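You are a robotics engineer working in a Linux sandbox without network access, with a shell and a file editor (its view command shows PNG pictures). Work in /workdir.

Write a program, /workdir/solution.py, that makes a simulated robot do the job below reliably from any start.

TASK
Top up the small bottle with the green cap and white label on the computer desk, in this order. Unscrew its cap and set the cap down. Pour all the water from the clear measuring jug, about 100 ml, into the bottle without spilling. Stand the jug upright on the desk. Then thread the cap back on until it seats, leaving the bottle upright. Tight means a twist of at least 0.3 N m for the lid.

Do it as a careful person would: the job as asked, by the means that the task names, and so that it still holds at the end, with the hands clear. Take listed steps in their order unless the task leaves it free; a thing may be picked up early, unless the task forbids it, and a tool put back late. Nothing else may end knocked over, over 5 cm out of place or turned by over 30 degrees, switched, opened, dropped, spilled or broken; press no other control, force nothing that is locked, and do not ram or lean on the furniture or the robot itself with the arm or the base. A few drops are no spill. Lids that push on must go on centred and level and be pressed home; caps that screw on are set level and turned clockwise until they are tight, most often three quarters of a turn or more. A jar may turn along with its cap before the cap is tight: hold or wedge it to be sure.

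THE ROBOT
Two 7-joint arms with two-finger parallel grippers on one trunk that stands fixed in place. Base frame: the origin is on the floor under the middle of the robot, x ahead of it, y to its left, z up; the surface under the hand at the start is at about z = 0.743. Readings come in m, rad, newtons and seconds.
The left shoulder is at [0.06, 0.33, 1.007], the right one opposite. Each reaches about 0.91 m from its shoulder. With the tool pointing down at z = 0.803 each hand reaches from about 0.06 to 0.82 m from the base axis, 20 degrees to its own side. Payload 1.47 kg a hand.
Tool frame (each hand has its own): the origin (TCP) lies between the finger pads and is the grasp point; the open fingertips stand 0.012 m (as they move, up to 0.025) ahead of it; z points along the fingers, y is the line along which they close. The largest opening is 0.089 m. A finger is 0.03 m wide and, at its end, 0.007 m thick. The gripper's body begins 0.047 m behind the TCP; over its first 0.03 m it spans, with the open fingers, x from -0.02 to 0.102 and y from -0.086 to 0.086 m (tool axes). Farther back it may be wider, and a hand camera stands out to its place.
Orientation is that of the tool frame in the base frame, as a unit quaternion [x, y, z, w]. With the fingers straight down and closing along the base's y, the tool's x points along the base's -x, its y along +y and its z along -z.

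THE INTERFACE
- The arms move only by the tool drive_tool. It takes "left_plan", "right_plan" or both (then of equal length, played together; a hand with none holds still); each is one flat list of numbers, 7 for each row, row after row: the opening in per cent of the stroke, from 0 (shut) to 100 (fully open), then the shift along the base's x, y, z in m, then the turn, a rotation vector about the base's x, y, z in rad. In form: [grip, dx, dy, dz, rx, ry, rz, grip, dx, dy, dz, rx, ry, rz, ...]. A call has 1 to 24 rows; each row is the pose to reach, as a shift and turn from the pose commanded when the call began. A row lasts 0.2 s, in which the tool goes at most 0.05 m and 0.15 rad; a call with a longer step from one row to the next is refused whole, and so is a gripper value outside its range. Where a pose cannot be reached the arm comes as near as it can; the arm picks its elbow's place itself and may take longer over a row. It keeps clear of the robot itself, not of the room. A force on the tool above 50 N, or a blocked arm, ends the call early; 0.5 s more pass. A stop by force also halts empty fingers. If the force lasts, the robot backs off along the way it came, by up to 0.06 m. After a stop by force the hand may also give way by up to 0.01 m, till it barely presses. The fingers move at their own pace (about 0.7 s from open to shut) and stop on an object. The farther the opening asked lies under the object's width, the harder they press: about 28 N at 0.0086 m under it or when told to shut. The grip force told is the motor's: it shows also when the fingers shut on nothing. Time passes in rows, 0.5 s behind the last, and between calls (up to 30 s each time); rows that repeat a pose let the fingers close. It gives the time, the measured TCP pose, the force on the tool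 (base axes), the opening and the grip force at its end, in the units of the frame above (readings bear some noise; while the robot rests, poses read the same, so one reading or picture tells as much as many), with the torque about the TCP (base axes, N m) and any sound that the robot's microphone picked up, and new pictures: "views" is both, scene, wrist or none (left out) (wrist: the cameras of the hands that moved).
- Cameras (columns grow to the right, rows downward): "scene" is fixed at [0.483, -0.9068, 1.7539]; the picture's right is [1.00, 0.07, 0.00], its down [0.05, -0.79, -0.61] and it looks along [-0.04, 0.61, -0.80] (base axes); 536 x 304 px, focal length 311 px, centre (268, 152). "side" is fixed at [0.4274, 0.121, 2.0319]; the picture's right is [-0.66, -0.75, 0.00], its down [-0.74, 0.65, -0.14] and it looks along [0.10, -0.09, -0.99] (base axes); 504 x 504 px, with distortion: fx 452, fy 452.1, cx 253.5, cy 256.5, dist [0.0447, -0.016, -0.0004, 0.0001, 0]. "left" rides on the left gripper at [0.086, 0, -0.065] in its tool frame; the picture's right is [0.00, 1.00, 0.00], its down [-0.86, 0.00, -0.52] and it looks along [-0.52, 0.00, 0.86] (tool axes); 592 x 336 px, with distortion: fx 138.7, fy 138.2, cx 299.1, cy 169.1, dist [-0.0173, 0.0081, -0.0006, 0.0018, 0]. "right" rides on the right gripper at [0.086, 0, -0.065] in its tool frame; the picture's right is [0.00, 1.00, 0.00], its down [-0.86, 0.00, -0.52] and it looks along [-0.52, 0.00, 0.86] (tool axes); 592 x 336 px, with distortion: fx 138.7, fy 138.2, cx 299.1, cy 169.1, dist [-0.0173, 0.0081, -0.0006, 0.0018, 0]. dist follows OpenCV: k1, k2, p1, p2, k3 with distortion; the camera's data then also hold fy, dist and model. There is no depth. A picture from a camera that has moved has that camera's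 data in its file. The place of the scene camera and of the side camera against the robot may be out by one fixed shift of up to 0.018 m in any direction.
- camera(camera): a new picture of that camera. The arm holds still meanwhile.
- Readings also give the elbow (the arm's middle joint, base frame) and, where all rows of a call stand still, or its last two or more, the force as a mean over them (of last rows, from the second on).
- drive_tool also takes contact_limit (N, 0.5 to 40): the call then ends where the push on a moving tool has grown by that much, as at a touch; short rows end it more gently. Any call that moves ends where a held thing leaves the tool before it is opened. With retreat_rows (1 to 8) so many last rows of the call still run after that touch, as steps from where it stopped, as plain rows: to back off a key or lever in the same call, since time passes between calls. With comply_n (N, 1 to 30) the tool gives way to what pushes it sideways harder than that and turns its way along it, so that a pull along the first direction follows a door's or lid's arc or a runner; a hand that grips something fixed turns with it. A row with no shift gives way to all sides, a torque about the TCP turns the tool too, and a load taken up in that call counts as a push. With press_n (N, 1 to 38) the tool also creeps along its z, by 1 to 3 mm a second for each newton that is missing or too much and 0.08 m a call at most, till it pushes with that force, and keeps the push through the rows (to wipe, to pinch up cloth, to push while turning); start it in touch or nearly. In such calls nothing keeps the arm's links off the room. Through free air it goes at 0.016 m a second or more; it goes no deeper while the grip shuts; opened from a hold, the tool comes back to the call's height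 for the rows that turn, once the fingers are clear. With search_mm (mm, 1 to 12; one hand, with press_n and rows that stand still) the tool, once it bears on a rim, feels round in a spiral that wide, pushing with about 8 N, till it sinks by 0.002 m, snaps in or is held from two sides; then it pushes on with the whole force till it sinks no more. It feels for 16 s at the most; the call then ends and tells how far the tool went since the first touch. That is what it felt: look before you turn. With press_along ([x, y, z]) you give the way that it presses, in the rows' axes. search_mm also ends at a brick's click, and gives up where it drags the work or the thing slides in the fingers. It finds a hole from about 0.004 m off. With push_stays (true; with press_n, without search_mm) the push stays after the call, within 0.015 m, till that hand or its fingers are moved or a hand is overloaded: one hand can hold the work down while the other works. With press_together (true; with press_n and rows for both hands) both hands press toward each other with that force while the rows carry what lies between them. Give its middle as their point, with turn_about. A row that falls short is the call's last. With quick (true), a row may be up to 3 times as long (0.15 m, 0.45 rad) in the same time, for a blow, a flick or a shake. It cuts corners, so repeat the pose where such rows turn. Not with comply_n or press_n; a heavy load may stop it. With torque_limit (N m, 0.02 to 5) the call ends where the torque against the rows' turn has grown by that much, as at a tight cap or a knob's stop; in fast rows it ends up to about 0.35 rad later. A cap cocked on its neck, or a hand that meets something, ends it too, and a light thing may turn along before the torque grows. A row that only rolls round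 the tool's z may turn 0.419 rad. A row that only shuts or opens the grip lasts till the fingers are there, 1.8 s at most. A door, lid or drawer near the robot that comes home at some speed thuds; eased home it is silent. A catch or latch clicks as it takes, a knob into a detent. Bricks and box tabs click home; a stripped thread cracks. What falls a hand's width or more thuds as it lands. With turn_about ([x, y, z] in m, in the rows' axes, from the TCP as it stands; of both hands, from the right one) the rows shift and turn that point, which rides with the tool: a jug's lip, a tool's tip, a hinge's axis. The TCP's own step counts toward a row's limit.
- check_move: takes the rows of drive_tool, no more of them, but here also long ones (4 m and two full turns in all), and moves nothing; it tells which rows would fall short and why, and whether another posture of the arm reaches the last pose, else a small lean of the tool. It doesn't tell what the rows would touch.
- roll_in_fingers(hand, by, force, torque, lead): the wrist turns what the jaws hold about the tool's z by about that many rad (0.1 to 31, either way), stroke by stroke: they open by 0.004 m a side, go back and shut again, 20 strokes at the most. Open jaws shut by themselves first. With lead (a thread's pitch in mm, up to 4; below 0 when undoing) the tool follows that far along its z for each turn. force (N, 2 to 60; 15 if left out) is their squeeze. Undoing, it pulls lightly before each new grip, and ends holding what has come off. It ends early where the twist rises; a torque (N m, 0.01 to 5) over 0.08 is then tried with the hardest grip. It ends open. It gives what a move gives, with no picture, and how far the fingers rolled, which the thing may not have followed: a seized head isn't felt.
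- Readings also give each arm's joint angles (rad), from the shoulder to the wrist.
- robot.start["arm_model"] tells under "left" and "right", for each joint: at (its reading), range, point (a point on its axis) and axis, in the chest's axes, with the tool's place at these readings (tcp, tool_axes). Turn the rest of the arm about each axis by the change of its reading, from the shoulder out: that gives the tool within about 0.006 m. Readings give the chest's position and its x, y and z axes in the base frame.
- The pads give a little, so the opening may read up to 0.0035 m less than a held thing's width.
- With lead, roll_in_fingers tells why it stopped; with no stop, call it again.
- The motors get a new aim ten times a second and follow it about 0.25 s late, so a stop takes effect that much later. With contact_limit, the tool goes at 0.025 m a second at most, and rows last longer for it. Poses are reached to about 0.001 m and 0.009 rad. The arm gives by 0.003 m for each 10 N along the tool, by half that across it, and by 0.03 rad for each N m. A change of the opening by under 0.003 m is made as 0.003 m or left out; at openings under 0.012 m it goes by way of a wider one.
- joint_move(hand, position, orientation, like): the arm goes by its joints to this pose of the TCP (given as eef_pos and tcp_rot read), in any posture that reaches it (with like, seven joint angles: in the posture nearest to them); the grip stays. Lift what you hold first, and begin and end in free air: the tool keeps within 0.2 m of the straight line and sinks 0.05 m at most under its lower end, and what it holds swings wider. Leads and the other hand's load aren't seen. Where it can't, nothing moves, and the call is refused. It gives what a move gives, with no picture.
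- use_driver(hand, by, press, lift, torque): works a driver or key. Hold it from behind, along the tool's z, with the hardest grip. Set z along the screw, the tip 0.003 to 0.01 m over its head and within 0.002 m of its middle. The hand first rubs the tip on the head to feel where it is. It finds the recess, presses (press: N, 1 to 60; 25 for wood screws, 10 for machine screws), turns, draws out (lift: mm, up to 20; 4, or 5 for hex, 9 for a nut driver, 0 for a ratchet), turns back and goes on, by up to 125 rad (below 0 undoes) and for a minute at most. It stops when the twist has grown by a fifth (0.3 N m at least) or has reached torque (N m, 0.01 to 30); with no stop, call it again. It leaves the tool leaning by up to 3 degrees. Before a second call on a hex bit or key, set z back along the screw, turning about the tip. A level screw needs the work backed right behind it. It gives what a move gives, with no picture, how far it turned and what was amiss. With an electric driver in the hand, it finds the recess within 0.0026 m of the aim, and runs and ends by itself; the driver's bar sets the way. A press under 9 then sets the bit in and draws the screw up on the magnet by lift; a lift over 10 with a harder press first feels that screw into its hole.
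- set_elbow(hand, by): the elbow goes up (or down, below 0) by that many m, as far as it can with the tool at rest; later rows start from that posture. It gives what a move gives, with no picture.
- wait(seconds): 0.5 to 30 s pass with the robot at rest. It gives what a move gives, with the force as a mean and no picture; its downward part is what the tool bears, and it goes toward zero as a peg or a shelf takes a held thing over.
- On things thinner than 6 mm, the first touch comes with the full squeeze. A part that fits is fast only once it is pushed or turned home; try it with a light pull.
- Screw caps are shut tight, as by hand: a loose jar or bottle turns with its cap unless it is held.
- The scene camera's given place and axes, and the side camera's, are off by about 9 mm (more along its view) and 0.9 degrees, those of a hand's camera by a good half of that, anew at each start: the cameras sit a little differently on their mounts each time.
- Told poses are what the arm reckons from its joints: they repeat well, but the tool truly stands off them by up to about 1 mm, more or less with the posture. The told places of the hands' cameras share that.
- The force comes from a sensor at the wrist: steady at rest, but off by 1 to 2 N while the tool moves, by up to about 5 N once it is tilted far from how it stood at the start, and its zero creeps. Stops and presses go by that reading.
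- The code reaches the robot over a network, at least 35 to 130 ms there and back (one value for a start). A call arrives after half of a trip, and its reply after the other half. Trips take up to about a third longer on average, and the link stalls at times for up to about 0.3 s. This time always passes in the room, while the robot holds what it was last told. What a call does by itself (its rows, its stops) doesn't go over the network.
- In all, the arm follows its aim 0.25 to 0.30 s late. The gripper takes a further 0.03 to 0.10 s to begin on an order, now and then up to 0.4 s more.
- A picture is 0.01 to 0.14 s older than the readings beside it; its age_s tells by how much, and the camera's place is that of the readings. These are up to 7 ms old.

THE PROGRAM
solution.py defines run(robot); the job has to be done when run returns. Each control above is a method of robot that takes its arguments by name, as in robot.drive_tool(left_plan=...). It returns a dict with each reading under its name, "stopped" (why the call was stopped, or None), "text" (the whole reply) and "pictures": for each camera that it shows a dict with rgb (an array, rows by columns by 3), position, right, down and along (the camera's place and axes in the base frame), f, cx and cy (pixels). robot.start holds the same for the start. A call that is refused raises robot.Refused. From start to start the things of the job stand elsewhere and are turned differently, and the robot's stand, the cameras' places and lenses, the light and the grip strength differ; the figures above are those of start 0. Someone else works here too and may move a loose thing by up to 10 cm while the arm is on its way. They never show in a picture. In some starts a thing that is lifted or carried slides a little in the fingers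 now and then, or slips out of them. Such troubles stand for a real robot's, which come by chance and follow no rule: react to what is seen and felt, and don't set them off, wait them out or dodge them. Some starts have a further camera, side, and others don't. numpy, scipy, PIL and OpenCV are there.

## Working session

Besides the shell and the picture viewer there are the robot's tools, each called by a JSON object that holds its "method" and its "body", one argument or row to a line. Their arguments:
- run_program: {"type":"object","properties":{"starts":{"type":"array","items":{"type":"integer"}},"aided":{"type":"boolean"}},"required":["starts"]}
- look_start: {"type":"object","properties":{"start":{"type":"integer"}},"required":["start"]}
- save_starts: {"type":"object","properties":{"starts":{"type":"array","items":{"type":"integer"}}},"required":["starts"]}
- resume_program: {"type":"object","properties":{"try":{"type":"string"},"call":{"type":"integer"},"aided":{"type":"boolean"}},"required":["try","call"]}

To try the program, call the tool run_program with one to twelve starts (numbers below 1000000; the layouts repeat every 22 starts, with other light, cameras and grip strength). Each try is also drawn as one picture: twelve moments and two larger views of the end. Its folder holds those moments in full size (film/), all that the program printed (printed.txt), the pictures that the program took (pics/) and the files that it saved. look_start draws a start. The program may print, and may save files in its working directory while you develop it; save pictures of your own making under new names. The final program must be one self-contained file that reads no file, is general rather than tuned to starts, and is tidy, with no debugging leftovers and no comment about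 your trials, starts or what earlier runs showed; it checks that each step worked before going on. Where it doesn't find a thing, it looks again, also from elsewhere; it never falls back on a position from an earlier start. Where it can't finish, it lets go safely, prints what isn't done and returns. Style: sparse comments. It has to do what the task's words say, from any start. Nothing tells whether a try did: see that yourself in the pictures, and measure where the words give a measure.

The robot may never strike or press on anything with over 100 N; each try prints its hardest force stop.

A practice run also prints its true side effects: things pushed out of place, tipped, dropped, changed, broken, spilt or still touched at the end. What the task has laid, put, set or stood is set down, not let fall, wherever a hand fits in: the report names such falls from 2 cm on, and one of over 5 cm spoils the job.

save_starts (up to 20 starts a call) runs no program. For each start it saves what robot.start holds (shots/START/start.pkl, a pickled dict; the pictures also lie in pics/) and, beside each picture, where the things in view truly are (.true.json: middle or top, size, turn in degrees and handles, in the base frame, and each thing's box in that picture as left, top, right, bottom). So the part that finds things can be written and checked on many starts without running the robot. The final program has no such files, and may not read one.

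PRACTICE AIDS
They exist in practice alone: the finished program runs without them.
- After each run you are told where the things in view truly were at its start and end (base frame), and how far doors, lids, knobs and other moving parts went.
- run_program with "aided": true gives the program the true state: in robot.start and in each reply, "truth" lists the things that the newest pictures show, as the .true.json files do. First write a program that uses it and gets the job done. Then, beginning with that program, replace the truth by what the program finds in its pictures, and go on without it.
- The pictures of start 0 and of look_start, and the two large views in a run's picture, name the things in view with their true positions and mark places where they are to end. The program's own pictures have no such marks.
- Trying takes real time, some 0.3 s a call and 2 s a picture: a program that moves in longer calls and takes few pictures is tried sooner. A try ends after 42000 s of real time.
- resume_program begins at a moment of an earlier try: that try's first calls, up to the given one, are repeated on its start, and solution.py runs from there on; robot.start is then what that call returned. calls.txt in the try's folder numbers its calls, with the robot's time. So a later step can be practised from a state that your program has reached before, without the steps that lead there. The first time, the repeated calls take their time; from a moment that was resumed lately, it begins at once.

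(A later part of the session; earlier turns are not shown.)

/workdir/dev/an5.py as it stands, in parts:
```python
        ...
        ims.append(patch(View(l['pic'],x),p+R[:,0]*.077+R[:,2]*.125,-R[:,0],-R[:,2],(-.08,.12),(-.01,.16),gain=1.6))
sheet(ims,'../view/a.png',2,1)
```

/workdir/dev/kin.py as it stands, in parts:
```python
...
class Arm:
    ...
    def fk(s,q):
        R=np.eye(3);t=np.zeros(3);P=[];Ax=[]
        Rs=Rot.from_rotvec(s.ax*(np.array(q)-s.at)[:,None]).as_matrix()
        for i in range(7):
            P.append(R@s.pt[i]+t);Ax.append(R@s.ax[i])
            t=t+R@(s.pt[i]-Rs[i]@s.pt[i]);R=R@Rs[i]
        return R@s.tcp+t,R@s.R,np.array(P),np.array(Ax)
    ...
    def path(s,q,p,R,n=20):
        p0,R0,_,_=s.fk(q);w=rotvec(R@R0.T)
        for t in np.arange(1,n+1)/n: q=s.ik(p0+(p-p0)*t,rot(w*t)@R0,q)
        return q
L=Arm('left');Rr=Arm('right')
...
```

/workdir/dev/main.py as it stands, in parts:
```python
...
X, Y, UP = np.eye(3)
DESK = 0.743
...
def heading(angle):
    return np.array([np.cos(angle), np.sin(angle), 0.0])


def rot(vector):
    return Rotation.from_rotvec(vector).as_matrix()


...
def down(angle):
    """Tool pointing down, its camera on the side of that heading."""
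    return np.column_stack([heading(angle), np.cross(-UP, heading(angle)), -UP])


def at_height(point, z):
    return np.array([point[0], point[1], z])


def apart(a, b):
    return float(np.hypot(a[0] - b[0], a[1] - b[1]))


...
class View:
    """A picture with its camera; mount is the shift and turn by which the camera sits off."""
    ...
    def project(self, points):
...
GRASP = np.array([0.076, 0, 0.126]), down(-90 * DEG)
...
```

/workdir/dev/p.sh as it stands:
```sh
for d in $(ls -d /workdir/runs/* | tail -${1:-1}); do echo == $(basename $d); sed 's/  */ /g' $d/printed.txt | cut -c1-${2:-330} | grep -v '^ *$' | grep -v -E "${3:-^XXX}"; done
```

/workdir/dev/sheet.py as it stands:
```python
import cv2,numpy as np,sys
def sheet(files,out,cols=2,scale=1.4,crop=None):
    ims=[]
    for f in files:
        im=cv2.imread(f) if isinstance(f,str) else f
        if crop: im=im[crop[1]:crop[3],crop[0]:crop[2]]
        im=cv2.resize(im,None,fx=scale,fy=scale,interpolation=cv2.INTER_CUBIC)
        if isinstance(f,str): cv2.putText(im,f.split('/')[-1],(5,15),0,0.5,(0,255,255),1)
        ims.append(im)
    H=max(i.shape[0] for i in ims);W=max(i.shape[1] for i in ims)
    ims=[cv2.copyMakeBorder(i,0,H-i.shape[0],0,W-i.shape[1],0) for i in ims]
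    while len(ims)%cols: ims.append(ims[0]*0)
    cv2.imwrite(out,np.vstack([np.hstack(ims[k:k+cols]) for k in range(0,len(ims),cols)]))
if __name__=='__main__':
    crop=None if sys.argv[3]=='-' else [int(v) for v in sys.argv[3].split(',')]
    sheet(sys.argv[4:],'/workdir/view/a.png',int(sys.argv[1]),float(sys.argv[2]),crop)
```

```bash
cd /workdir; sh dev/p.sh 12 200 'elbow|round True| in True'
```

```text
== 017_start0
[12 14.4] mount [ 5.8963 5.1819 -1.519 -6.044 -1.8996 0.1475] [ 0.4184 -0.006 0.869 ] 0.452 4
[25 29.5] held [ 0.4186 -0.0062 0.869 ] [0.419, -0.005, 0.86] [ 0.213 0.543 0.009 2.37 1.763 1.419 -2.915] [0.2 0.4 0.8] 0.0612
[37 41.2] pre 282.0 [ 1.025 0.258 -0.721 1.906 0.195 1.047 -1.143] [0.148 0.2519 1.2798] [1.92, -4.712]
[46 55.2] pour True [ 1.283 -0.005 -0.162 2.48 -1.937 1.293 0.955] [0.0821 0.284 1.3001] [-0.0755 -0.5596 -0.5 ]
[47 57.4] pour True [ 1.511 0.305 -0.162 2.519 -1.897 1.874 1.25 ] [0.0769 0.1931 1.2709] [ 0.3648 -0.2596 -0.4181]
== 017_start1
[12 18.0] mount [0.3347 1.8282 5.5275 5.1643 0.8906 5.5414] [ 0.569 -0.1621 0.869 ] 0.3966 4
[28 36.2] held [ 0.5461 -0.1417 0.869 ] [0.546, -0.139, 0.86] [-0.084 0.757 -0.049 1.939 1.436 1.564 -2.71 ] [ 0.1 -0.4 0.2] 0.0608
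[39 46.4] pre 368.0 [ 1.386 0.045 -0.901 2.122 0.04 0.988 0.606] [0.1092 0.2921 1.2981] [3.665, -3.142]
[48 63.1] pour True [ 1.967 1.421 -1.567 1.861 -0.524 0.12 0.382] [-0.0031 0.0429 1.051 ] [0.181 0.072 0.4 ]
[49 66.3] pour True [ 2.063 1.257 -1.253 1.855 -1.443 0.866 1.201] [-0.0302 0.0561 1.082 ] [-0.0787 0.572 0.0819]
== 017_start12
[12 15.9] mount [-0.8987 2.7309 9.6893 -0.841 1.2837 0.5764] [ 0.482 -0.1247 0.869 ] 0.39 4
[25 30.0] held [ 0.4806 -0.1248 0.869 ] [0.481, -0.124, 0.86] [ 0.133 0.656 -0.253 2.178 1.524 1.646 -2.833] [-1.2 -1.2 -1. ] 0.0611
[36 38.0] pre 394.0 [ 1.239 0.197 -0.853 1.993 0.173 1.025 0.901] [0.127 0.2569 1.2881] [4.014, -2.618]
[45 54.2] pour True [ 2.182 1.189 -1.518 2.007 -1.07 0.297 0.761] [-0.0537 0.0761 1.1141] [-0.1159 0.3585 -0.5 ]
[46 57.0] pour True [ 2.236 1.117 -1.196 2.026 -1.463 1.012 1.189] [-0.0689 0.0861 1.118 ] [ 0.3243 0.0585 -0.3181]
== 017_start14
[12 16.3] mount [ -5.5198 -0.9489 -3.0603 -11.0329 1.7056 0.3074] [ 0.4225 -0.0385 0.869 ] 0.4325 4
[25 30.9] held [ 0.4217 -0.0384 0.869 ] [0.422, -0.038, 0.86] [ 0.18 0.539 -0.049 2.379 1.691 1.463 -2.913] [1. 0.9 1.3] 0.0614
[37 43.6] pre 248.0 [ 0.852 0.318 -0.464 1.785 0.161 1.075 -1.627] [0.1669 0.243 1.2711] [1.396, -5.236]
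[46 57.5] pour True [ 1.337 0.084 -0.188 2.375 -1.901 1.295 0.939] [0.087 0.258 1.295] [-0.7065 0.0889 -0.3 ]
[47 59.7] pour True [ 1.566 0.37 -0.211 2.412 -1.888 1.838 1.213] [0.0719 0.1761 1.2621] [-0.3663 -0.1111 -0.1181]
== 017_start17
[12 16.2] mount [ -6.6849 -2.9775 1.9337 -5.2774 -13.1018 -5.3923] [ 0.4454 -0.0581 0.869 ] 0.3995 4
[25 31.5] held [ 0.4445 -0.0578 0.869 ] [0.445, -0.057, 0.86] [ 0.229 0.581 -0.162 2.306 1.656 1.536 -2.869] [-0.1 0.2 -1.4] 0.0608
[36 39.7] pre 424.0 [ 1.316 -0.543 -0.806 2.501 -0.438 1.077 1.922] [0.0661 0.4561 1.2771] [5.585, -1.396]
[41 48.6] !! drive_tool ['the left forearm leant on something, up to 51 N', 'hardest press of base, trunk or arm so far: 50 N', 'stops so far: 1', 'stopped in row 13 (left hand): the arm was blocked (
[41 48.6] round False 23 [ 1.742 -0.511 -1.265 2.231 -0.602 1.183 0.649] [0.132 0.4488 1.27 ]
== 017_start18
[12 15.0] mount [-3.075 -7.339 -5.4453 4.7056 -2.1511 0.2819] [ 0.5053 -0.1258 0.869 ] 0.2827 4
[25 30.4] held [ 0.5044 -0.1256 0.869 ] [0.505, -0.125, 0.86] [ 0.113 0.689 -0.23 2.094 1.524 1.634 -2.78 ] [ 0.2 0.5 -0.1] 0.0605
[36 40.4] pre 498.0 [ 2.086 0.562 -1.593 2.079 0.621 1.159 2.616] [0.0291 0.1692 1.2549] [6.109, -0.698]
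[41 51.0] !! drive_tool ['the left forearm leant on something, up to 20 N', 'stops so far: 1', 'stopped in row 21 (left hand): the arm was blocked (forearm on something outside); the commanded pose is
[41 51.0] round False 33 [ 2.396 -0.337 -1.819 1.962 -0.449 1.196 0.794] [0.175 0.367 1.2789]
== 017_start19
[12 16.2] mount [ 0.0234 2.6685 -3.3514 6.0113 -4.9862 -6.4842] [ 0.6415 -0.021 0.869 ] 0.2885 4
[25 32.6] held [ 0.6422 -0.0207 0.869 ] [0.642, -0.02, 0.859] [-0.113 0.997 0.318 1.532 1.398 1.236 -2.484] [-0.3 1. 0.1] 0.0599
[36 42.3] pre 363.0 [ 1.271 0.602 -1.239 1.787 0.613 1.204 -0.098] [0.1611 0.173 1.239 ] [3.142, -3.491]
[45 59.6] pour True [ 1.698 1.51 -1.51 1.983 0.229 -0.297 -0.272] [0.0749 0.033 1.022 ] [-0.2793 -0.137 -0.1 ]
[46 63.0] pour True [ 1.585 1.541 -1.108 1.684 1.477 -0.902 -1.452] [0.103 0.0359 0.9919] [-0.2391 -0.537 0.1819]
== 017_start2
[12 15.7] mount [ 0.9736 -0.402 -9.4322 -9.5784 -2.0719 -1.1893] [ 0.4075 -0.0052 0.869 ] 0.3387 4
[25 30.7] held [ 0.4089 -0.0052 0.869 ] [0.409, -0.005, 0.859] [ 0.244 0.531 -0.014 2.4 1.782 1.433 -2.934] [1.3 0.1 0.2] 0.0612
[36 37.9] pre 450.0 [ 0.913 -0.386 -0.281 2.52 -0.127 0.997 2.29 ] [0.0329 0.389 1.2967] [6.109, -0.873]
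[46 56.6] pour True [ 1.478 -0.024 -0.328 2.501 -1.918 1.316 0.951] [0.0809 0.289 1.3009] [-0.7684 0.021 0. ]
[47 59.0] pour True [ 1.695 0.307 -0.314 2.525 -1.845 1.84 1.258] [0.059 0.1929 1.271 ] [-0.2282 -0.179 -0.1181]
== 017_start37
[12 14.5] mount [-1.247 4.1898 5.1786 -6.8717 0.0032 0.4866] [0.5063 0.0269 0.869 ] 0.3273 4
[25 29.4] held [0.5067 0.0269 0.869 ] [0.506, 0.027, 0.859] [ 0.342 0.7 -0.091 2.053 1.806 1.426 -2.745] [ 0.4 0.3 -0.3] 0.0612
[37 43.5] pre 177.0 [ 2.632 -0.009 -1.792 2.152 -0.014 0.986 -2.344] [0.097 0.2919 1.3 ] [1.396, -6.109]
[42 51.7] !! drive_tool ['the left forearm leant on something, up to 20 N', 'stops so far: 1', 'stopped in row 14 (left hand): the arm was blocked; the commanded pose is now the measured one']
[42 51.7] round False 16 [ 2.286 -0.232 -1.901 2.023 -0.288 0.887 -1.374] [0.1521 0.3609 1.288 ]
== 017_start43
[10 13.2] !! drive_tool ['left hand out of reach, approached as far as the arm can: row 4 (row 4: the arm would meet the other arm; short by 0.004 m and 0.105 rad)']
Spy(robot))
 ~~~~^^^^^^^^^^^^
 File "solution.py", line 401, in run
 STATE['tag'] = 'cal'; J.find_bottle(); STATE['tag'] = 'hold'; J.hold_bottle(); J.draw_bottle_near()
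 ~~~~~~~~~~~~~^^
 File "solution.py", line 288, in find_bottle
 self.left.hover(top - 0.03 * heading(yaw * DEG) + height * UP, yaw * DEG)
 ~~~~~~~~~~~~~~~^^^^^^^^^^^^^^^^^^^^^^^^^^^^^^^^^^^^^^^^^^^^^^^^^^^^^^^^^^
 File "solution.py", line 138, in hover
 self.go(place, yaw, axes)
 ~~~~~~~^^^^^^^^^^^^^^^^^^
 File "solution.py", line 129, in go
 raise GiveUp(f"the {self.name} hand did not get where it was sent")
<run_path>.GiveUp: the left hand did not get where it was sent
== 017_start7
[12 15.3] mount [ 3.0514 5.3324 -10.6554 3.2736 -3.4271 -1.7875] [ 0.4856 -0.0486 0.869 ] 0.4117 4
[25 31.2] held [ 0.4851 -0.0486 0.869 ] [0.485, -0.048, 0.859] [ 0.23 0.644 -0.152 2.171 1.67 1.524 -2.805] [1.9 0.6 1.5] 0.0616
[36 40.1] pre 485.0 [ 1.356 -0.038 -0.717 2.189 -0.031 0.977 2.838] [0.1 0.3101 1.3007] [6.283, -0.175]
[46 62.0] pour True [ 1.944 0.347 -1.009 2.208 -1.894 0.974 1.025] [0.0549 0.1959 1.273 ] [ 0.066 0.4105 -0.2 ]
[47 64.3] pour True [ 2.042 0.649 -0.895 2.279 -1.817 1.426 1.314] [0.0039 0.13 1.2211] [-0.3937 -0.2895 -0.0181]
== 017_start8
[7 9.7] !! drive_tool ['left hand out of reach, approached as far as the arm can: row 11 (row 11: the arm would meet the other arm; short by 0.004 m and 0.157 rad)']
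Spy(robot))
 ~~~~^^^^^^^^^^^^
 File "solution.py", line 401, in run
 STATE['tag'] = 'cal'; J.find_bottle(); STATE['tag'] = 'hold'; J.hold_bottle(); J.draw_bottle_near()
 ~~~~~~~~~~~~~^^
 File "solution.py", line 288, in find_bottle
 self.left.hover(top - 0.03 * heading(yaw * DEG) + height * UP, yaw * DEG)
 ~~~~~~~~~~~~~~~^^^^^^^^^^^^^^^^^^^^^^^^^^^^^^^^^^^^^^^^^^^^^^^^^^^^^^^^^^
 File "solution.py", line 138, in hover
 self.go(place, yaw, axes)
 ~~~~~~~^^^^^^^^^^^^^^^^^^
 File "solution.py", line 129, in go
 raise GiveUp(f"the {self.name} hand did not get where it was sent")
<run_path>.GiveUp: the left hand did not get where it was sent
```

```bash
cd /workdir
cd dev && cat > t2.py <<'EOF'
from kin import *
for q,D in (([1.742,-0.511,-1.265,2.231,-0.602,1.183,0.649],(.62,-.09)),([2.396,-0.337,-1.819,1.962,-0.449,1.196,0.794],(.67,-.14)),([2.286,-0.232,-1.901,2.023,-0.288,0.887,-1.374],(.62,-.09))):
    p,R,P,Ax=L.fk(q); knee=P[5]+Ax[4]*.3425
    print('tcp',p.round(3),'elbow',P[3].round(3),'knee',knee.round(3),'wrist',P[5].round(3),'corner',D[0]-.29,D[1]+.49)
EOF
python3 t2.py; cd ..; python3 - <<'EOF'
import cv2,glob
a=cv2.imread(sorted(glob.glob('/workdir/runs/017_start37/film/*'))[-1]);b=cv2.imread(sorted(glob.glob('/workdir/runs/017_start18/film/*'))[-1]);print(a.shape)
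import sys;sys.path.insert(0,'/workdir/dev');from sheet import sheet
sheet([a,b,cv2.imread('/workdir/shots/37/pics/000_left.png'),cv2.imread('/workdir/shots/37/pics/000_side.png')],'/workdir/view/a.png',2,1.2)
EOF
```

```text
tcp [0.459 0.207 0.938] elbow [0.131 0.449 1.27 ] knee [0.179 0.459 1.33 ] wrist [0.404 0.243 1.187] corner 0.33 0.4
tcp [0.501 0.136 0.944] elbow [0.175 0.367 1.279] knee [0.217 0.366 1.344] wrist [0.447 0.161 1.195] corner 0.38000000000000006 0.35
tcp [0.56  0.165 0.954] elbow [0.153 0.361 1.288] knee [0.194 0.36  1.353] wrist [0.455 0.216 1.185] corner 0.33 0.4
(400, 640, 3)
```

View /workdir/view/a.png

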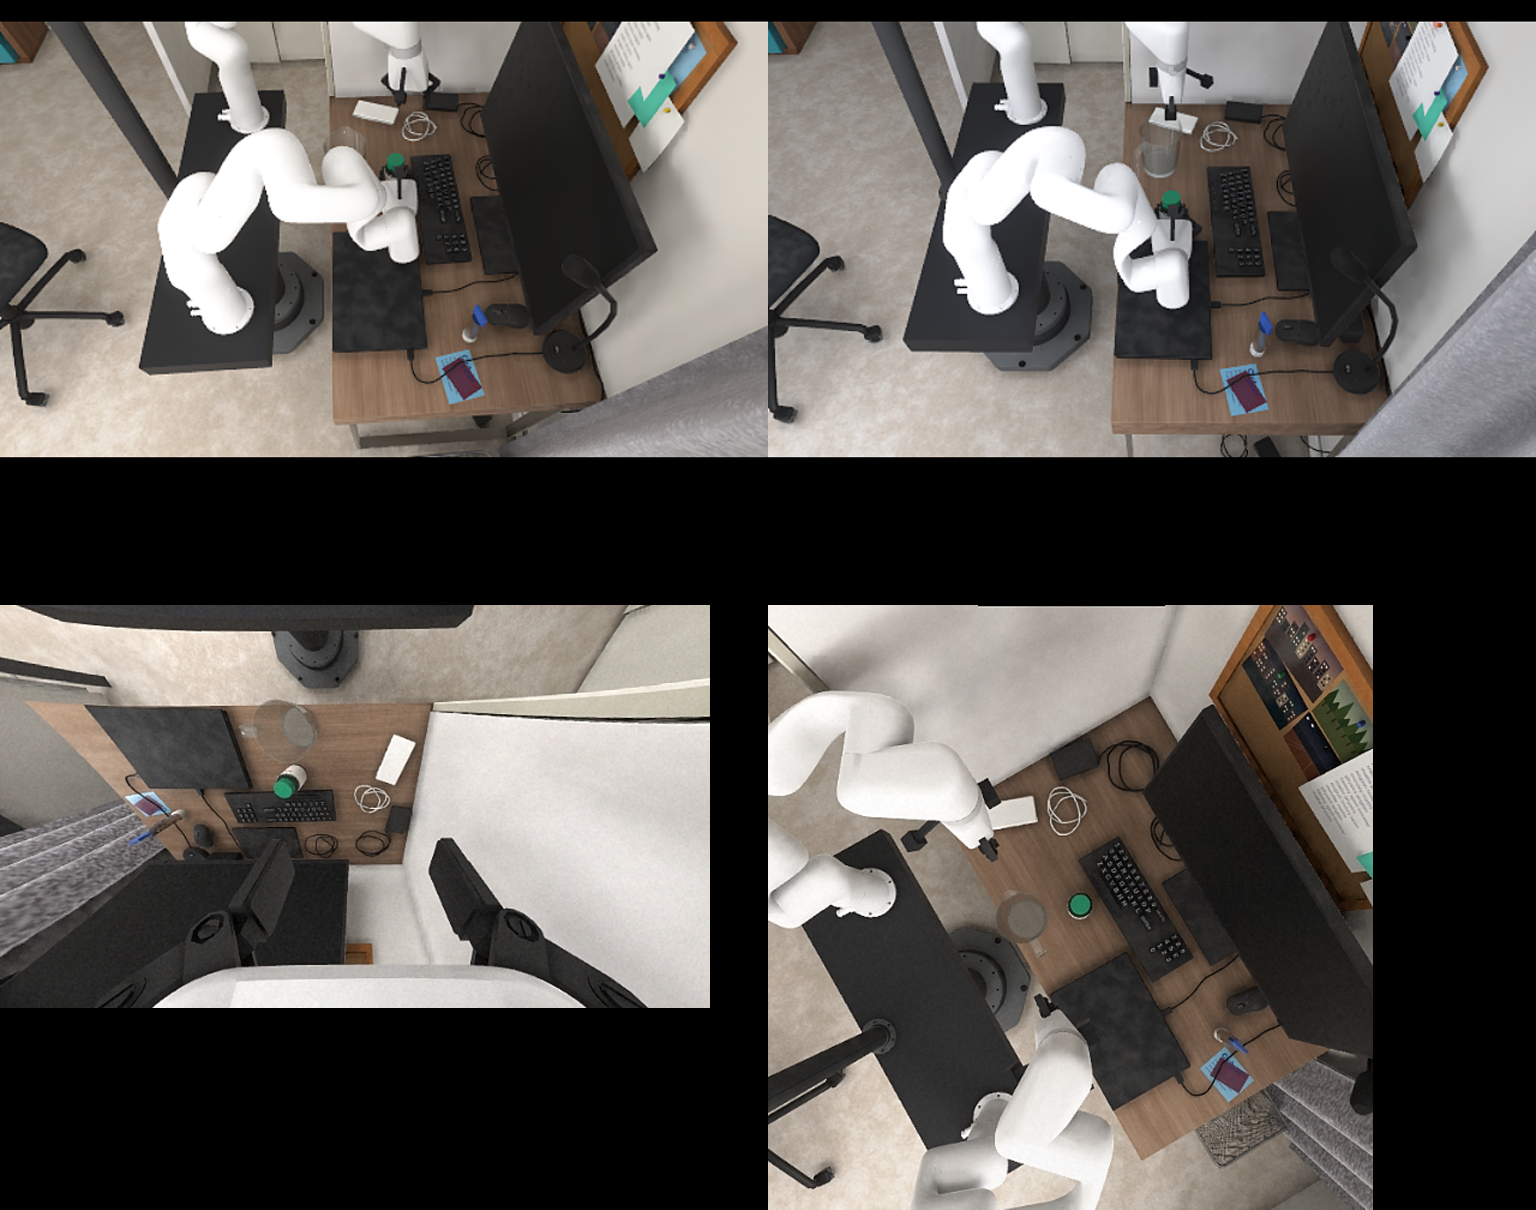

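```bash
cd /workdir/dev && cat > t3.py <<'EOF'
from kin import *
import sys
def psi(q):
    p,R,P,Ax=L.fk(q);u=P[5]-P[1];u/=np.linalg.norm(u);side=np.cross(u,UP);side/=np.linalg.norm(side);up=np.cross(side,u);e=P[3]-P[1]
    return np.degrees(np.arctan2(e@side,e@up))
def clear(q,c):
    p,R,P,Ax=L.fk(q);k=(P[5]+Ax[4]*.3425)[:2];w=P[5][:2];t=np.clip((c-k)@(w-k)/((w-k)@(w-k)),0,1);return np.linalg.norm(k+t*(w-k)-c)
if __name__=='__main__':
  for s in sys.argv[1:]:
    log=[l for l in pickle.load(open(f'../runs/{s}/log.pkl','rb')) if 'call' in l and 'left_joint angles' in l['reply']]
    D=[t for t in log[0]['reply']['truth'] if t['name']=='desk top'][0]['top'];c=np.array([D[0]-.29,D[1]+.49]);out=[]
    for a,b in zip(log,log[1:]):
        qa,qb=np.array(a['reply']['left_joint angles']),np.array(b['reply']['left_joint angles'])
        if np.abs(qa-qb).max()<.15: continue
        q=qa;p0,R0,_,_=L.fk(q)
        if 'left_plan' in b['args']:
            for r in np.reshape(b['args']['left_plan'],(-1,7)): q=L.path(q,p0+r[1:4],rot(r[4:])@R0,2)
        out.append(f"{b['tag'] if b['call']=='drive_tool' else b['call']}:{psi(qb):.0f}({psi(q):.0f}) c{clear(qb,c)*100:.0f} q6={qb[5]:.1f}")
    print(s,f"start {psi(log[0]['reply']['left_joint angles']):.0f} c{clear(log[0]['reply']['left_joint angles'],c)*100:.0f}",' | '.join(out))
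EOF
python3 t3.py 017_start{0,1,12,19,7,2,37,18}
```

```text
017_start0 start -19 c16 cal:3(4) c24 q6=1.3 | cal:1(1) c23 q6=1.0 | cal:1(1) c25 q6=1.1 | cal:4(5) c26 q6=1.1 | top:1(1) c18 q6=1.1 | top:-4(-4) c13 q6=1.1 | pre:11(10) c16 q6=1.1 | dry:-5(-5) c14 q6=0.8 | dry:-0(-0) c24 q6=0.6 | dry:1(1) c25 q6=0.7 | dry:-0(0) c30 q6=1.3 | dry:3(1) c37 q6=1.9
017_start1 start -2 c20 cal:3(4) c23 q6=1.1 | cal:13(13) c27 q6=1.3 | cal:24(24) c31 q6=1.3 | cal:36(36) c33 q6=1.2 | top:20(20) c25 q6=1.2 | top:6(7) c22 q6=1.1 | pre:2(2) c15 q6=1.0 | around:9(8) c17 q6=0.8 | dry:2(3) c15 q6=1.0 | dry:18(18) c21 q6=1.0 | set_elbow:12(18) c20 q6=1.0 | dry:29(28) c33 q6=0.5 | dry:38(38) c35 q6=0.3 | dry:83(83) c38 q6=0.1 | dry:65(111) c45 q6=0.9
017_start12 start -7 c22 cal:5(7) c29 q6=1.5 | cal:12(11) c32 q6=1.2 | cal:20(21) c36 q6=1.3 | cal:32(36) c39 q6=1.4 | top:27(27) c28 q6=1.3 | top:15(16) c25 q6=1.2 | pre:9(9) c19 q6=1.0 | dry:9(9) c24 q6=0.9 | dry:23(22) c37 q6=0.5 | dry:31(32) c39 q6=0.4 | dry:69(68) c45 q6=0.3 | dry:57(88) c51 q6=1.0
017_start19 start -25 c29 cal:26(27) c34 q6=1.2 | cal:36(37) c35 q6=1.4 | cal:47(47) c39 q6=1.5 | cal:59(58) c41 q6=1.5 | top:53(53) c32 q6=1.5 | top:35(34) c29 q6=1.3 | pre:35(35) c22 q6=1.2 | dry:30(31) c25 q6=1.1 | set_elbow:16(30) c23 q6=1.1 | dry:29(30) c36 q6=0.3 | dry:38(38) c36 q6=0.1 | dry:85(85) c36 q6=-0.3 | dry:71(133) c43 q6=-0.9
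017_start7 start -2 c20 cal:2(2) c22 q6=1.4 | cal:5(5) c24 q6=1.1 | cal:7(8) c26 q6=1.2 | cal:17(16) c30 q6=1.2 | top:5(4) c19 q6=1.2 | top:8(8) c20 q6=1.1 | pre:-2(-2) c20 q6=1.0 | around:3(3) c22 q6=0.8 | dry:-1(-2) c20 q6=1.0 | dry:14(12) c18 q6=1.0 | dry:10(11) c18 q6=0.8 | dry:31(29) c32 q6=0.3 | dry:43(43) c33 q6=0.1 | dry:17(89) c35 q6=1.0 | dry:28(29) c42 q6=1.4
017_start2 start -9 c18 cal:1(1) c23 q6=1.3 | cal:0(0) c23 q6=1.0 | cal:-0(-0) c24 q6=1.1 | cal:2(1) c25 q6=1.0 | top:-4(-4) c19 q6=1.1 | pre:-7(-6) c19 q6=1.0 | around:-5(-5) c20 q6=0.8 | dry:-6(-7) c20 q6=1.0 | dry:-9(-8) c14 q6=0.9 | dry:-10(-11) c14 q6=0.8 | dry:-1(-2) c23 q6=0.6 | dry:0(0) c25 q6=0.7 | dry:-0(-0) c28 q6=1.3 | dry:5(4) c38 q6=1.8
017_start37 start -37 c9 cal:26(27) c29 q6=1.4 | cal:36(35) c32 q6=1.2 | cal:56(57) c37 q6=1.4 | cal:72(72) c40 q6=1.6 | top:76(74) c37 q6=1.7 | top:33(33) c32 q6=1.2 | top:13(12) c26 q6=1.1 | pre:-1(-0) c24 q6=1.0 | around:-14(-14) c17 q6=0.9 | dry:-9(-1) c20 q6=1.0 | dry:-14(-14) c10 q6=0.9
017_start18 start -8 c18 cal:8(10) c26 q6=1.4 | cal:17(15) c30 q6=1.3 | cal:25(25) c34 q6=1.3 | cal:41(42) c38 q6=1.5 | top:21(17) c24 q6=1.2 | top:35(36) c26 q6=1.3 | pre:35(35) c29 q6=1.2 | around:35(35) c30 q6=1.0 | dry:35(35) c30 q6=1.2 | dry:-21(-30) c10 q6=1.2
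```

```bash
cd /workdir; cd dev && cat > t4.py <<'EOF'
from t3 import *
import json, main as M
DEG=np.pi/180
def lay(s):
    T={}
    for c in ('side','scene','left','right'):
        try: T.update({t['name']:t for t in json.load(open(f'../shots/{s}/pics/000_{c}.true.json'))['things']})
        except FileNotFoundError: pass
    y=T['measuring jug']['yaw']*DEG;j=np.array(T['measuring jug']['centre'])-heading(y)*.014;j[2]=.743
    D=T['desk top']['top'];return M.at_height(T['lid']['centre'],.869),j,(y-255*DEG)%(2*np.pi)+255*DEG,np.array([D[0]-.29,D[1]+.49])
def swivel(q,want):
    p,R,_,_=L.fk(q)
    for _ in range(80):
        e=want-psi(q)
        if abs(e)<.5:break
        _,_,P,Ax=L.fk(q);n=np.linalg.svd(np.vstack([np.cross(Ax,p-P).T,Ax.T]))[2][-1]
        g=(psi(q+n*1e-3)-psi(q))/1e-3;q=L.ik(p,R,q+n*np.clip(e/g,-.2,.2))
    return q
def pose(lip,yaw,tilt):
    J=rot(yaw*UP)@rot(-tilt*M.Y);return lip+J@(M.GRASP[0]-M.LIP),J@M.GRASP[1]
def ways(b,j,y,PY,SB):
    be=(np.arctan2(*(j-b)[1::-1])+90*DEG)%(2*np.pi)-90*DEG;far=M.apart(j,b);out=[]
    for t in np.linspace(0,1,25):
        mid=M.at_height(b,.778)+np.interp(t,[0,.15,1],[far,max(far,.16),.15])*heading(be+(SB-be)*t);yaw=y+(2*np.pi+PY-y)*np.interp(t,[.1,1],[0,1])
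        lip=mid+rot(yaw*UP)@M.LIP;out.append(pose(lip,yaw,15*DEG*t*t))
    over=M.at_height(b,.888)+.014*heading(PY)
    inn=[pose(lip+(over-lip)*[t,t,t*t],PY,np.interp(t,[0,.8,1],[15,45,52])*DEG) for t in np.linspace(0,1,10)]
    return out,inn,[pose(over-.02*UP,PY,t*DEG) for t in np.arange(55,116,5)]
if __name__=='__main__':
  PY,SB,P0,P1=[float(v) for v in sys.argv[1:]]
  for s in range(22):
    b,j,y,c=lay(s);A,B,C=ways(b,j,y,PY*DEG,SB*DEG)
    q=L.path([1.3,.3,-.9,2,.3,1.1,0],A[0][0],down(0),6)
    for t in np.linspace(2*np.pi,y-90*DEG,8): q=L.ik(A[0][0],down(t),q)
    q=swivel(q,P0);o=f'{s:2} q7 {q[6]:5.2f} '
    for k,W in enumerate((A,B,C)):
        Q=[]
        if k==2 and psi(q)>P1: q=swivel(q,P1)
        for p,R in W: q=L.path(q,p,R,2);Q.append(q)
        Q=np.array(Q);o+=f'| psi {psi(q):4.0f} c {min(clear(q,c) for q in Q)*100:3.0f} q6 {Q[:,5].min():4.1f} q4 {Q[:,3].min():3.1f} dq {np.abs(np.diff(Q,axis=0)).max():.2f} '
    print(o,q.round(1))
EOF
python3 t4.py 25 65 40 15
```

```text
 0 q7 -1.49 | psi   48 c  22 q6  1.0 q4 1.9 dq 0.02 | psi   77 c  23 q6  0.7 q4 2.1 dq 0.07 | psi   54 c  31 q6  0.8 q4 2.1 dq 0.08  [ 2.4  1.1 -1.2  2.1 -1.   1.3  0.9]
 1 q7  0.10 | psi   45 c  19 q6  1.1 q4 0.9 dq 0.07 | psi   66 c  25 q6  1.0 q4 0.9 dq 0.06 | psi   40 c  31 q6  1.1 q4 1.0 dq 0.08  [ 1.6  1.2 -0.8  1.2 -1.3  1.5  0.6]
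 2 q7  1.62 | psi   -3 c  16 q6  0.8 q4 2.1 dq 0.14 | psi   -9 c  16 q6  0.8 q4 2.1 dq 0.12 | psi  -28 c  20 q6  1.2 q4 2.1 dq 0.12  [ 0.7  0.7  0.8  2.1 -1.9  2.5  1. ]
 3 q7  0.93 | psi   21 c  18 q6  0.9 q4 1.9 dq 0.09 | psi   44 c  23 q6  0.7 q4 1.9 dq 0.08 | psi   36 c  33 q6  0.9 q4 1.8 dq 0.09  [-1.2 -0.9  2.3  1.8 -1.3  1.6  0.9]
 4 q7 -0.01 | psi   32 c  22 q6  0.9 q4 1.8 dq 0.05 | psi   59 c  28 q6  0.6 q4 1.8 dq 0.08 | psi   37 c  35 q6  0.8 q4 1.9 dq 0.10  [-1.1 -0.9  2.3  2.  -1.3  1.5  0.9]
 5 q7 -0.53 | psi   40 c  23 q6  1.0 q4 1.7 dq 0.03 | psi   66 c  30 q6  0.7 q4 1.7 dq 0.08 | psi   34 c  34 q6  0.8 q4 1.9 dq 0.10  [ 1.9  0.9 -0.8  1.9 -1.4  1.5  0.9]
 6 q7  0.16 | psi   28 c  19 q6  0.9 q4 1.7 dq 0.08 | psi   51 c  26 q6  0.5 q4 1.7 dq 0.09 | psi   35 c  33 q6  0.7 q4 1.9 dq 0.11  [-1.2 -0.9  2.3  2.  -1.4  1.5  1. ]
 7 q7  2.28 | psi   19 c  17 q6  0.9 q4 1.8 dq 0.19 | psi   36 c  21 q6  0.7 q4 1.8 dq 0.09 | psi   34 c  31 q6  0.8 q4 1.8 dq 0.10  [ 1.9  0.9 -0.8  1.9 -1.4  1.5  0.9]
 8 q7 -1.81 | psi   53 c  25 q6  1.0 q4 2.0 dq 0.03 | psi   82 c  26 q6  0.8 q4 2.1 dq 0.07 | psi   60 c  34 q6  0.8 q4 2.2 dq 0.07  [ 2.5  1.1 -1.2  2.2 -1.   1.2  0.8]
 9 q7 -1.59 | psi   51 c  27 q6  1.0 q4 2.1 dq 0.02 | psi   81 c  30 q6  0.8 q4 2.1 dq 0.07 | psi   52 c  34 q6  0.8 q4 2.1 dq 0.08  [-0.8 -1.1  2.   2.1 -1.   1.4  0.8]
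10 q7 -1.46 | psi   51 c  28 q6  1.1 q4 1.8 dq 0.02 | psi   77 c  32 q6  0.8 q4 1.8 dq 0.06 | psi   36 c  36 q6  0.8 q4 1.9 dq 0.09  [ 2.   0.9 -0.8  1.9 -1.3  1.5  0.9]
11 q7  1.70 | psi   15 c  17 q6  0.9 q4 2.0 dq 0.16 | psi   33 c  22 q6  0.8 q4 1.9 dq 0.09 | psi   38 c  34 q6  0.9 q4 1.9 dq 0.08  [-1.  -0.9  2.3  1.9 -1.2  1.6  0.8]
12 q7  0.51 | psi   33 c  23 q6  1.0 q4 1.6 dq 0.07 | psi   56 c  30 q6  0.8 q4 1.6 dq 0.06 | psi   34 c  37 q6  1.0 q4 1.6 dq 0.08  [ 1.8  1.  -0.7  1.6 -1.3  1.6  0.8]
13 q7 -1.25 | psi   46 c  24 q6  1.0 q4 1.9 dq 0.02 | psi   75 c  26 q6  0.8 q4 2.0 dq 0.07 | psi   42 c  33 q6  0.9 q4 2.0 dq 0.08  [ 2.2  1.  -1.   2.  -1.2  1.5  0.8]
14 q7 -1.98 | psi   54 c  25 q6  1.1 q4 1.8 dq 0.04 | psi   82 c  26 q6  0.8 q4 2.0 dq 0.06 | psi   43 c  32 q6  0.8 q4 2.0 dq 0.09  [ 2.2  1.  -1.   2.  -1.2  1.5  0.9]
15 q7 -2.89 | psi   63 c  28 q6  1.1 q4 1.7 dq 0.10 | psi   86 c  30 q6  0.8 q4 1.7 dq 0.07 | psi   38 c  29 q6  0.7 q4 2.0 dq 0.12  [ 2.   0.8 -1.   2.1 -1.4  1.4  1. ]
16 q7  1.68 | psi   14 c  16 q6  0.8 q4 2.0 dq 0.17 | psi   30 c  20 q6  0.7 q4 2.0 dq 0.10 | psi   41 c  32 q6  0.8 q4 2.0 dq 0.09  [-1.  -0.9  2.2  2.  -1.2  1.5  0.9]
17 q7  0.99 | psi   18 c  17 q6  0.9 q4 1.9 dq 0.23 | psi   37 c  25 q6  0.7 q4 1.9 dq 0.09 | psi   37 c  34 q6  0.9 q4 1.9 dq 0.09  [-1.1 -0.9  2.3  1.9 -1.3  1.5  0.9]
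18 q7  2.55 | psi   23 c  21 q6  1.0 q4 1.5 dq 0.18 | psi   40 c  26 q6  0.8 q4 1.5 dq 0.07 | psi   35 c  33 q6  1.0 q4 1.5 dq 0.08  [ 1.7  1.  -0.7  1.5 -1.3  1.6  0.8]
19 q7 -0.17 | psi   45 c  21 q6  1.2 q4 0.8 dq 0.05 | psi   62 c  27 q6  0.7 q4 0.8 dq 0.10 | psi   40 c  36 q6  0.7 q4 1.4 dq 0.12  [ 1.6  1.  -0.8  1.6 -1.5  1.3  0.9]
20 q7 -0.92 | psi   45 c  25 q6  1.1 q4 1.6 dq 0.02 | psi   69 c  31 q6  0.7 q4 1.6 dq 0.07 | psi   33 c  36 q6  0.8 q4 1.7 dq 0.10  [ 1.8  0.9 -0.8  1.8 -1.4  1.5  0.9]
21 q7 -1.79 | psi   57 c  25 q6  1.1 q4 2.1 dq 0.03 | psi   87 c  30 q6  0.9 q4 2.2 dq 0.06 | psi   57 c  35 q6  0.9 q4 2.1 dq 0.07  [ 2.5  1.1 -1.2  2.1 -0.9  1.4  0.7]
```

```bash
cd /workdir/dev && sed -i 's/q=swivel(q,P0);/q=swivel(q,P0+.12*np.degrees(y-2*np.pi-PY*DEG));/' t4.py && python3 t4.py 25 70 28 999 | sed 's/ q4 [0-9.]*//g; s/  */ /g'
```

```text
 0 q7 -1.35 | psi 29 c 19 q6 0.8 dq 0.04 | psi 63 c 20 q6 0.6 dq 0.07 | psi 120 c 36 q6 0.5 dq 0.09 [ 2.6 2.1 -1.5 2.2 0.2 0.8 0. ]
 1 q7 0.13 | psi 42 c 19 q6 1.1 dq 0.07 | psi 64 c 26 q6 1.0 dq 0.05 | psi 110 c 40 q6 0.9 dq 0.07 [ 1.8 1.9 -1.8 1.2 -0.1 1. 0.2]
 2 q7 1.55 | psi 1 c 17 q6 0.8 dq 0.14 | psi 20 c 17 q6 0.7 dq 0.13 | psi 64 c 34 q6 0.7 dq 0.07 [-0.7 -1.2 1.9 2.2 -0.9 1.2 0.8]
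 3 q7 0.90 | psi 21 c 19 q6 0.9 dq 0.09 | psi 46 c 23 q6 0.7 dq 0.08 | psi 97 c 39 q6 0.6 dq 0.08 [-0.8 -1.8 1.6 1.9 -0.3 0.9 0.4]
 4 q7 0.01 | psi 29 c 21 q6 0.9 dq 0.05 | psi 57 c 27 q6 0.6 dq 0.08 | psi 115 c 42 q6 0.5 dq 0.09 [-0.8 -2.1 1.6 2.1 0. 0.8 0.1]
 5 q7 -0.46 | psi 34 c 22 q6 0.9 dq 0.03 | psi 61 c 29 q6 0.6 dq 0.07 | psi 120 c 43 q6 0.5 dq 0.09 [ 2.3 2.1 -1.6 2. 0.1 0.8 0.1]
 6 q7 0.17 | psi 26 c 19 q6 0.9 dq 0.08 | psi 50 c 25 q6 0.5 dq 0.08 | psi 113 c 39 q6 0.4 dq 0.10 [-0.8 -2. 1.6 2.1 -0.1 0.7 0.2]
 7 q7 2.17 | psi 20 c 18 q6 0.9 dq 0.15 | psi 40 c 21 q6 0.6 dq 0.08 | psi 94 c 36 q6 0.6 dq 0.08 [ 2.3 1.7 -1.5 2. -0.5 0.9 0.5]
 8 q7 -1.63 | psi 35 c 23 q6 0.9 dq 0.03 | psi 69 c 24 q6 0.6 dq 0.07 | psi 125 c 40 q6 0.6 dq 0.09 [ 2.7 2.2 -1.4 2.3 0.3 0.8 -0.1]
 9 q7 -1.41 | psi 37 c 25 q6 0.9 dq 0.02 | psi 70 c 27 q6 0.7 dq 0.07 | psi 124 c 42 q6 0.6 dq 0.09 [-0.5 -2.2 1.6 2.2 0.3 0.9 -0.1]
10 q7 -1.32 | psi 37 c 26 q6 1.0 dq 0.02 | psi 65 c 30 q6 0.7 dq 0.07 | psi 121 c 45 q6 0.6 dq 0.09 [ 2.3 2.1 -1.6 2. 0.2 0.8 0. ]
11 q7 1.62 | psi 15 c 19 q6 0.8 dq 0.13 | psi 39 c 22 q6 0.7 dq 0.09 | psi 85 c 40 q6 0.7 dq 0.07 [-0.7 -1.6 1.7 1.9 -0.6 1.1 0.5]
12 q7 0.51 | psi 32 c 23 q6 1.0 dq 0.07 | psi 56 c 29 q6 0.8 dq 0.06 | psi 105 c 45 q6 0.7 dq 0.07 [ 2.1 1.9 -1.6 1.6 -0.2 1. 0.2]
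13 q7 -1.12 | psi 28 c 22 q6 0.9 dq 0.04 | psi 61 c 23 q6 0.7 dq 0.07 | psi 114 c 40 q6 0.6 dq 0.08 [ 2.5 2. -1.6 2.1 0. 0.9 0.1]
14 q7 -1.80 | psi 25 c 21 q6 0.8 dq 0.05 | psi 58 c 22 q6 0.6 dq 0.08 | psi 112 c 38 q6 0.6 dq 0.09 [ 2.5 2. -1.5 2.1 -0. 0.9 0.1]
15 q7 -2.57 | psi 43 c 24 q6 0.9 dq 0.15 | psi 69 c 27 q6 0.6 dq 0.08 | psi 133 c 38 q6 0.4 dq 0.11 [ 2.4 2.4 -1.6 2.2 0.5 0.7 -0.1]
16 q7 1.61 | psi 13 c 17 q6 0.8 dq 0.13 | psi 36 c 19 q6 0.7 dq 0.10 | psi 85 c 36 q6 0.6 dq 0.08 [-0.7 -1.6 1.7 2. -0.6 1. 0.5]
17 q7 0.95 | psi 17 c 20 q6 0.8 dq 0.13 | psi 40 c 25 q6 0.7 dq 0.09 | psi 90 c 41 q6 0.6 dq 0.08 [-0.8 -1.6 1.7 2. -0.5 1. 0.5]
18 q7 2.44 | psi 25 c 23 q6 1.0 dq 0.16 | psi 45 c 26 q6 0.8 dq 0.06 | psi 92 c 42 q6 0.8 dq 0.07 [ 2.1 1.7 -1.5 1.6 -0.4 1. 0.4]
19 q7 -0.13 | psi 40 c 21 q6 1.2 dq 0.06 | psi 58 c 27 q6 0.7 dq 0.08 | psi 123 c 41 q6 0.4 dq 0.10 [ 1.8 2.1 -1.8 1.7 0.2 0.6 0.1]
20 q7 -0.83 | psi 36 c 24 q6 1.0 dq 0.02 | psi 60 c 29 q6 0.6 dq 0.07 | psi 120 c 43 q6 0.5 dq 0.09 [ 2.2 2.1 -1.7 1.9 0.1 0.7 0.1]
21 q7 -1.61 | psi 44 c 23 q6 1.0 dq 0.03 | psi 77 c 28 q6 0.8 dq 0.07 | psi 125 c 44 q6 0.8 dq 0.08 [ 2.7 2.2 -1.5 2.2 0.3 1. -0.1]
```

```bash
cd /workdir
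cat src/p*.py > dev/main.py; cd dev && cat > data.py <<'EOF'
from main import *
import pickle, glob
from sheet import sheet
np.set_printoptions(precision=1, suppress=True, linewidth=200)
def load(d):
    log=pickle.load(open(d+'/log.pkl','rb'));m=[l['note'][1]/1000 for l in log if l.get('note',[0])[0]=='mount']
    if not m: return None
    T={};V=[]
    for l in log:
        if 'call' not in l: continue
        T.update({t['name']:t for t in l['reply'].get('truth') or []})
        if l['call']=='camera':
            c=l['args']['camera'];V.append(dict(tag=l['tag'],cam=c,pic=l['reply']['pictures'][c],view=View(l['reply']['pictures'][c],m[-1] if c=='left' else np.zeros(6)),T=dict(T),n=l['n']))
    r=dict(name=d.split('/')[-1],V=V,mount=m[-1],log=log)
    if 'measuring jug' in T:
        t=T['measuring jug'];r['y']=t['yaw']*DEG;r['j']=at_height(np.array(t['centre'])-heading(r['y'])*.014,DESK)
    return r
def runs(*pats): return [r for p in pats for d in sorted(glob.glob('/workdir/runs/'+p+'*')) for r in [load(d)] if r]
def views(r,*tags): return [v['view'] for v in r['V'] if v['tag'] in tags and v['cam']=='left']
def patch(v,o,a,b,ra,rb,res=.0005):
    A,B=np.meshgrid(np.arange(*ra,res),np.arange(rb[1],rb[0],-res))
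    uv=v.project(o+A[...,None]*a+B[...,None]*b).astype(np.float32)
    return cv2.remap(v.rgb,uv[...,0],uv[...,1],cv2.INTER_CUBIC).astype(np.float32)
def show(im,gain=2.): return np.clip((im-np.median(im))*gain+110,0,255).astype(np.uint8)[...,::-1].copy()
EOF
cat > t5.py <<'EOF'
from data import *
ims=[]
for r in runs('017')[:7]:
    u=heading(r['y']);w=np.cross(UP,u)
    ims+=[show(patch(v,r['j']+UP*.145,u,w,(-.09,.12),(-.075,.075),.0007),1.7) for v in views(r,'top','pre','around')]
sheet(ims,'../view/a.png',4,1)
EOF
python3 t5.py
```

```text
(no output)
```

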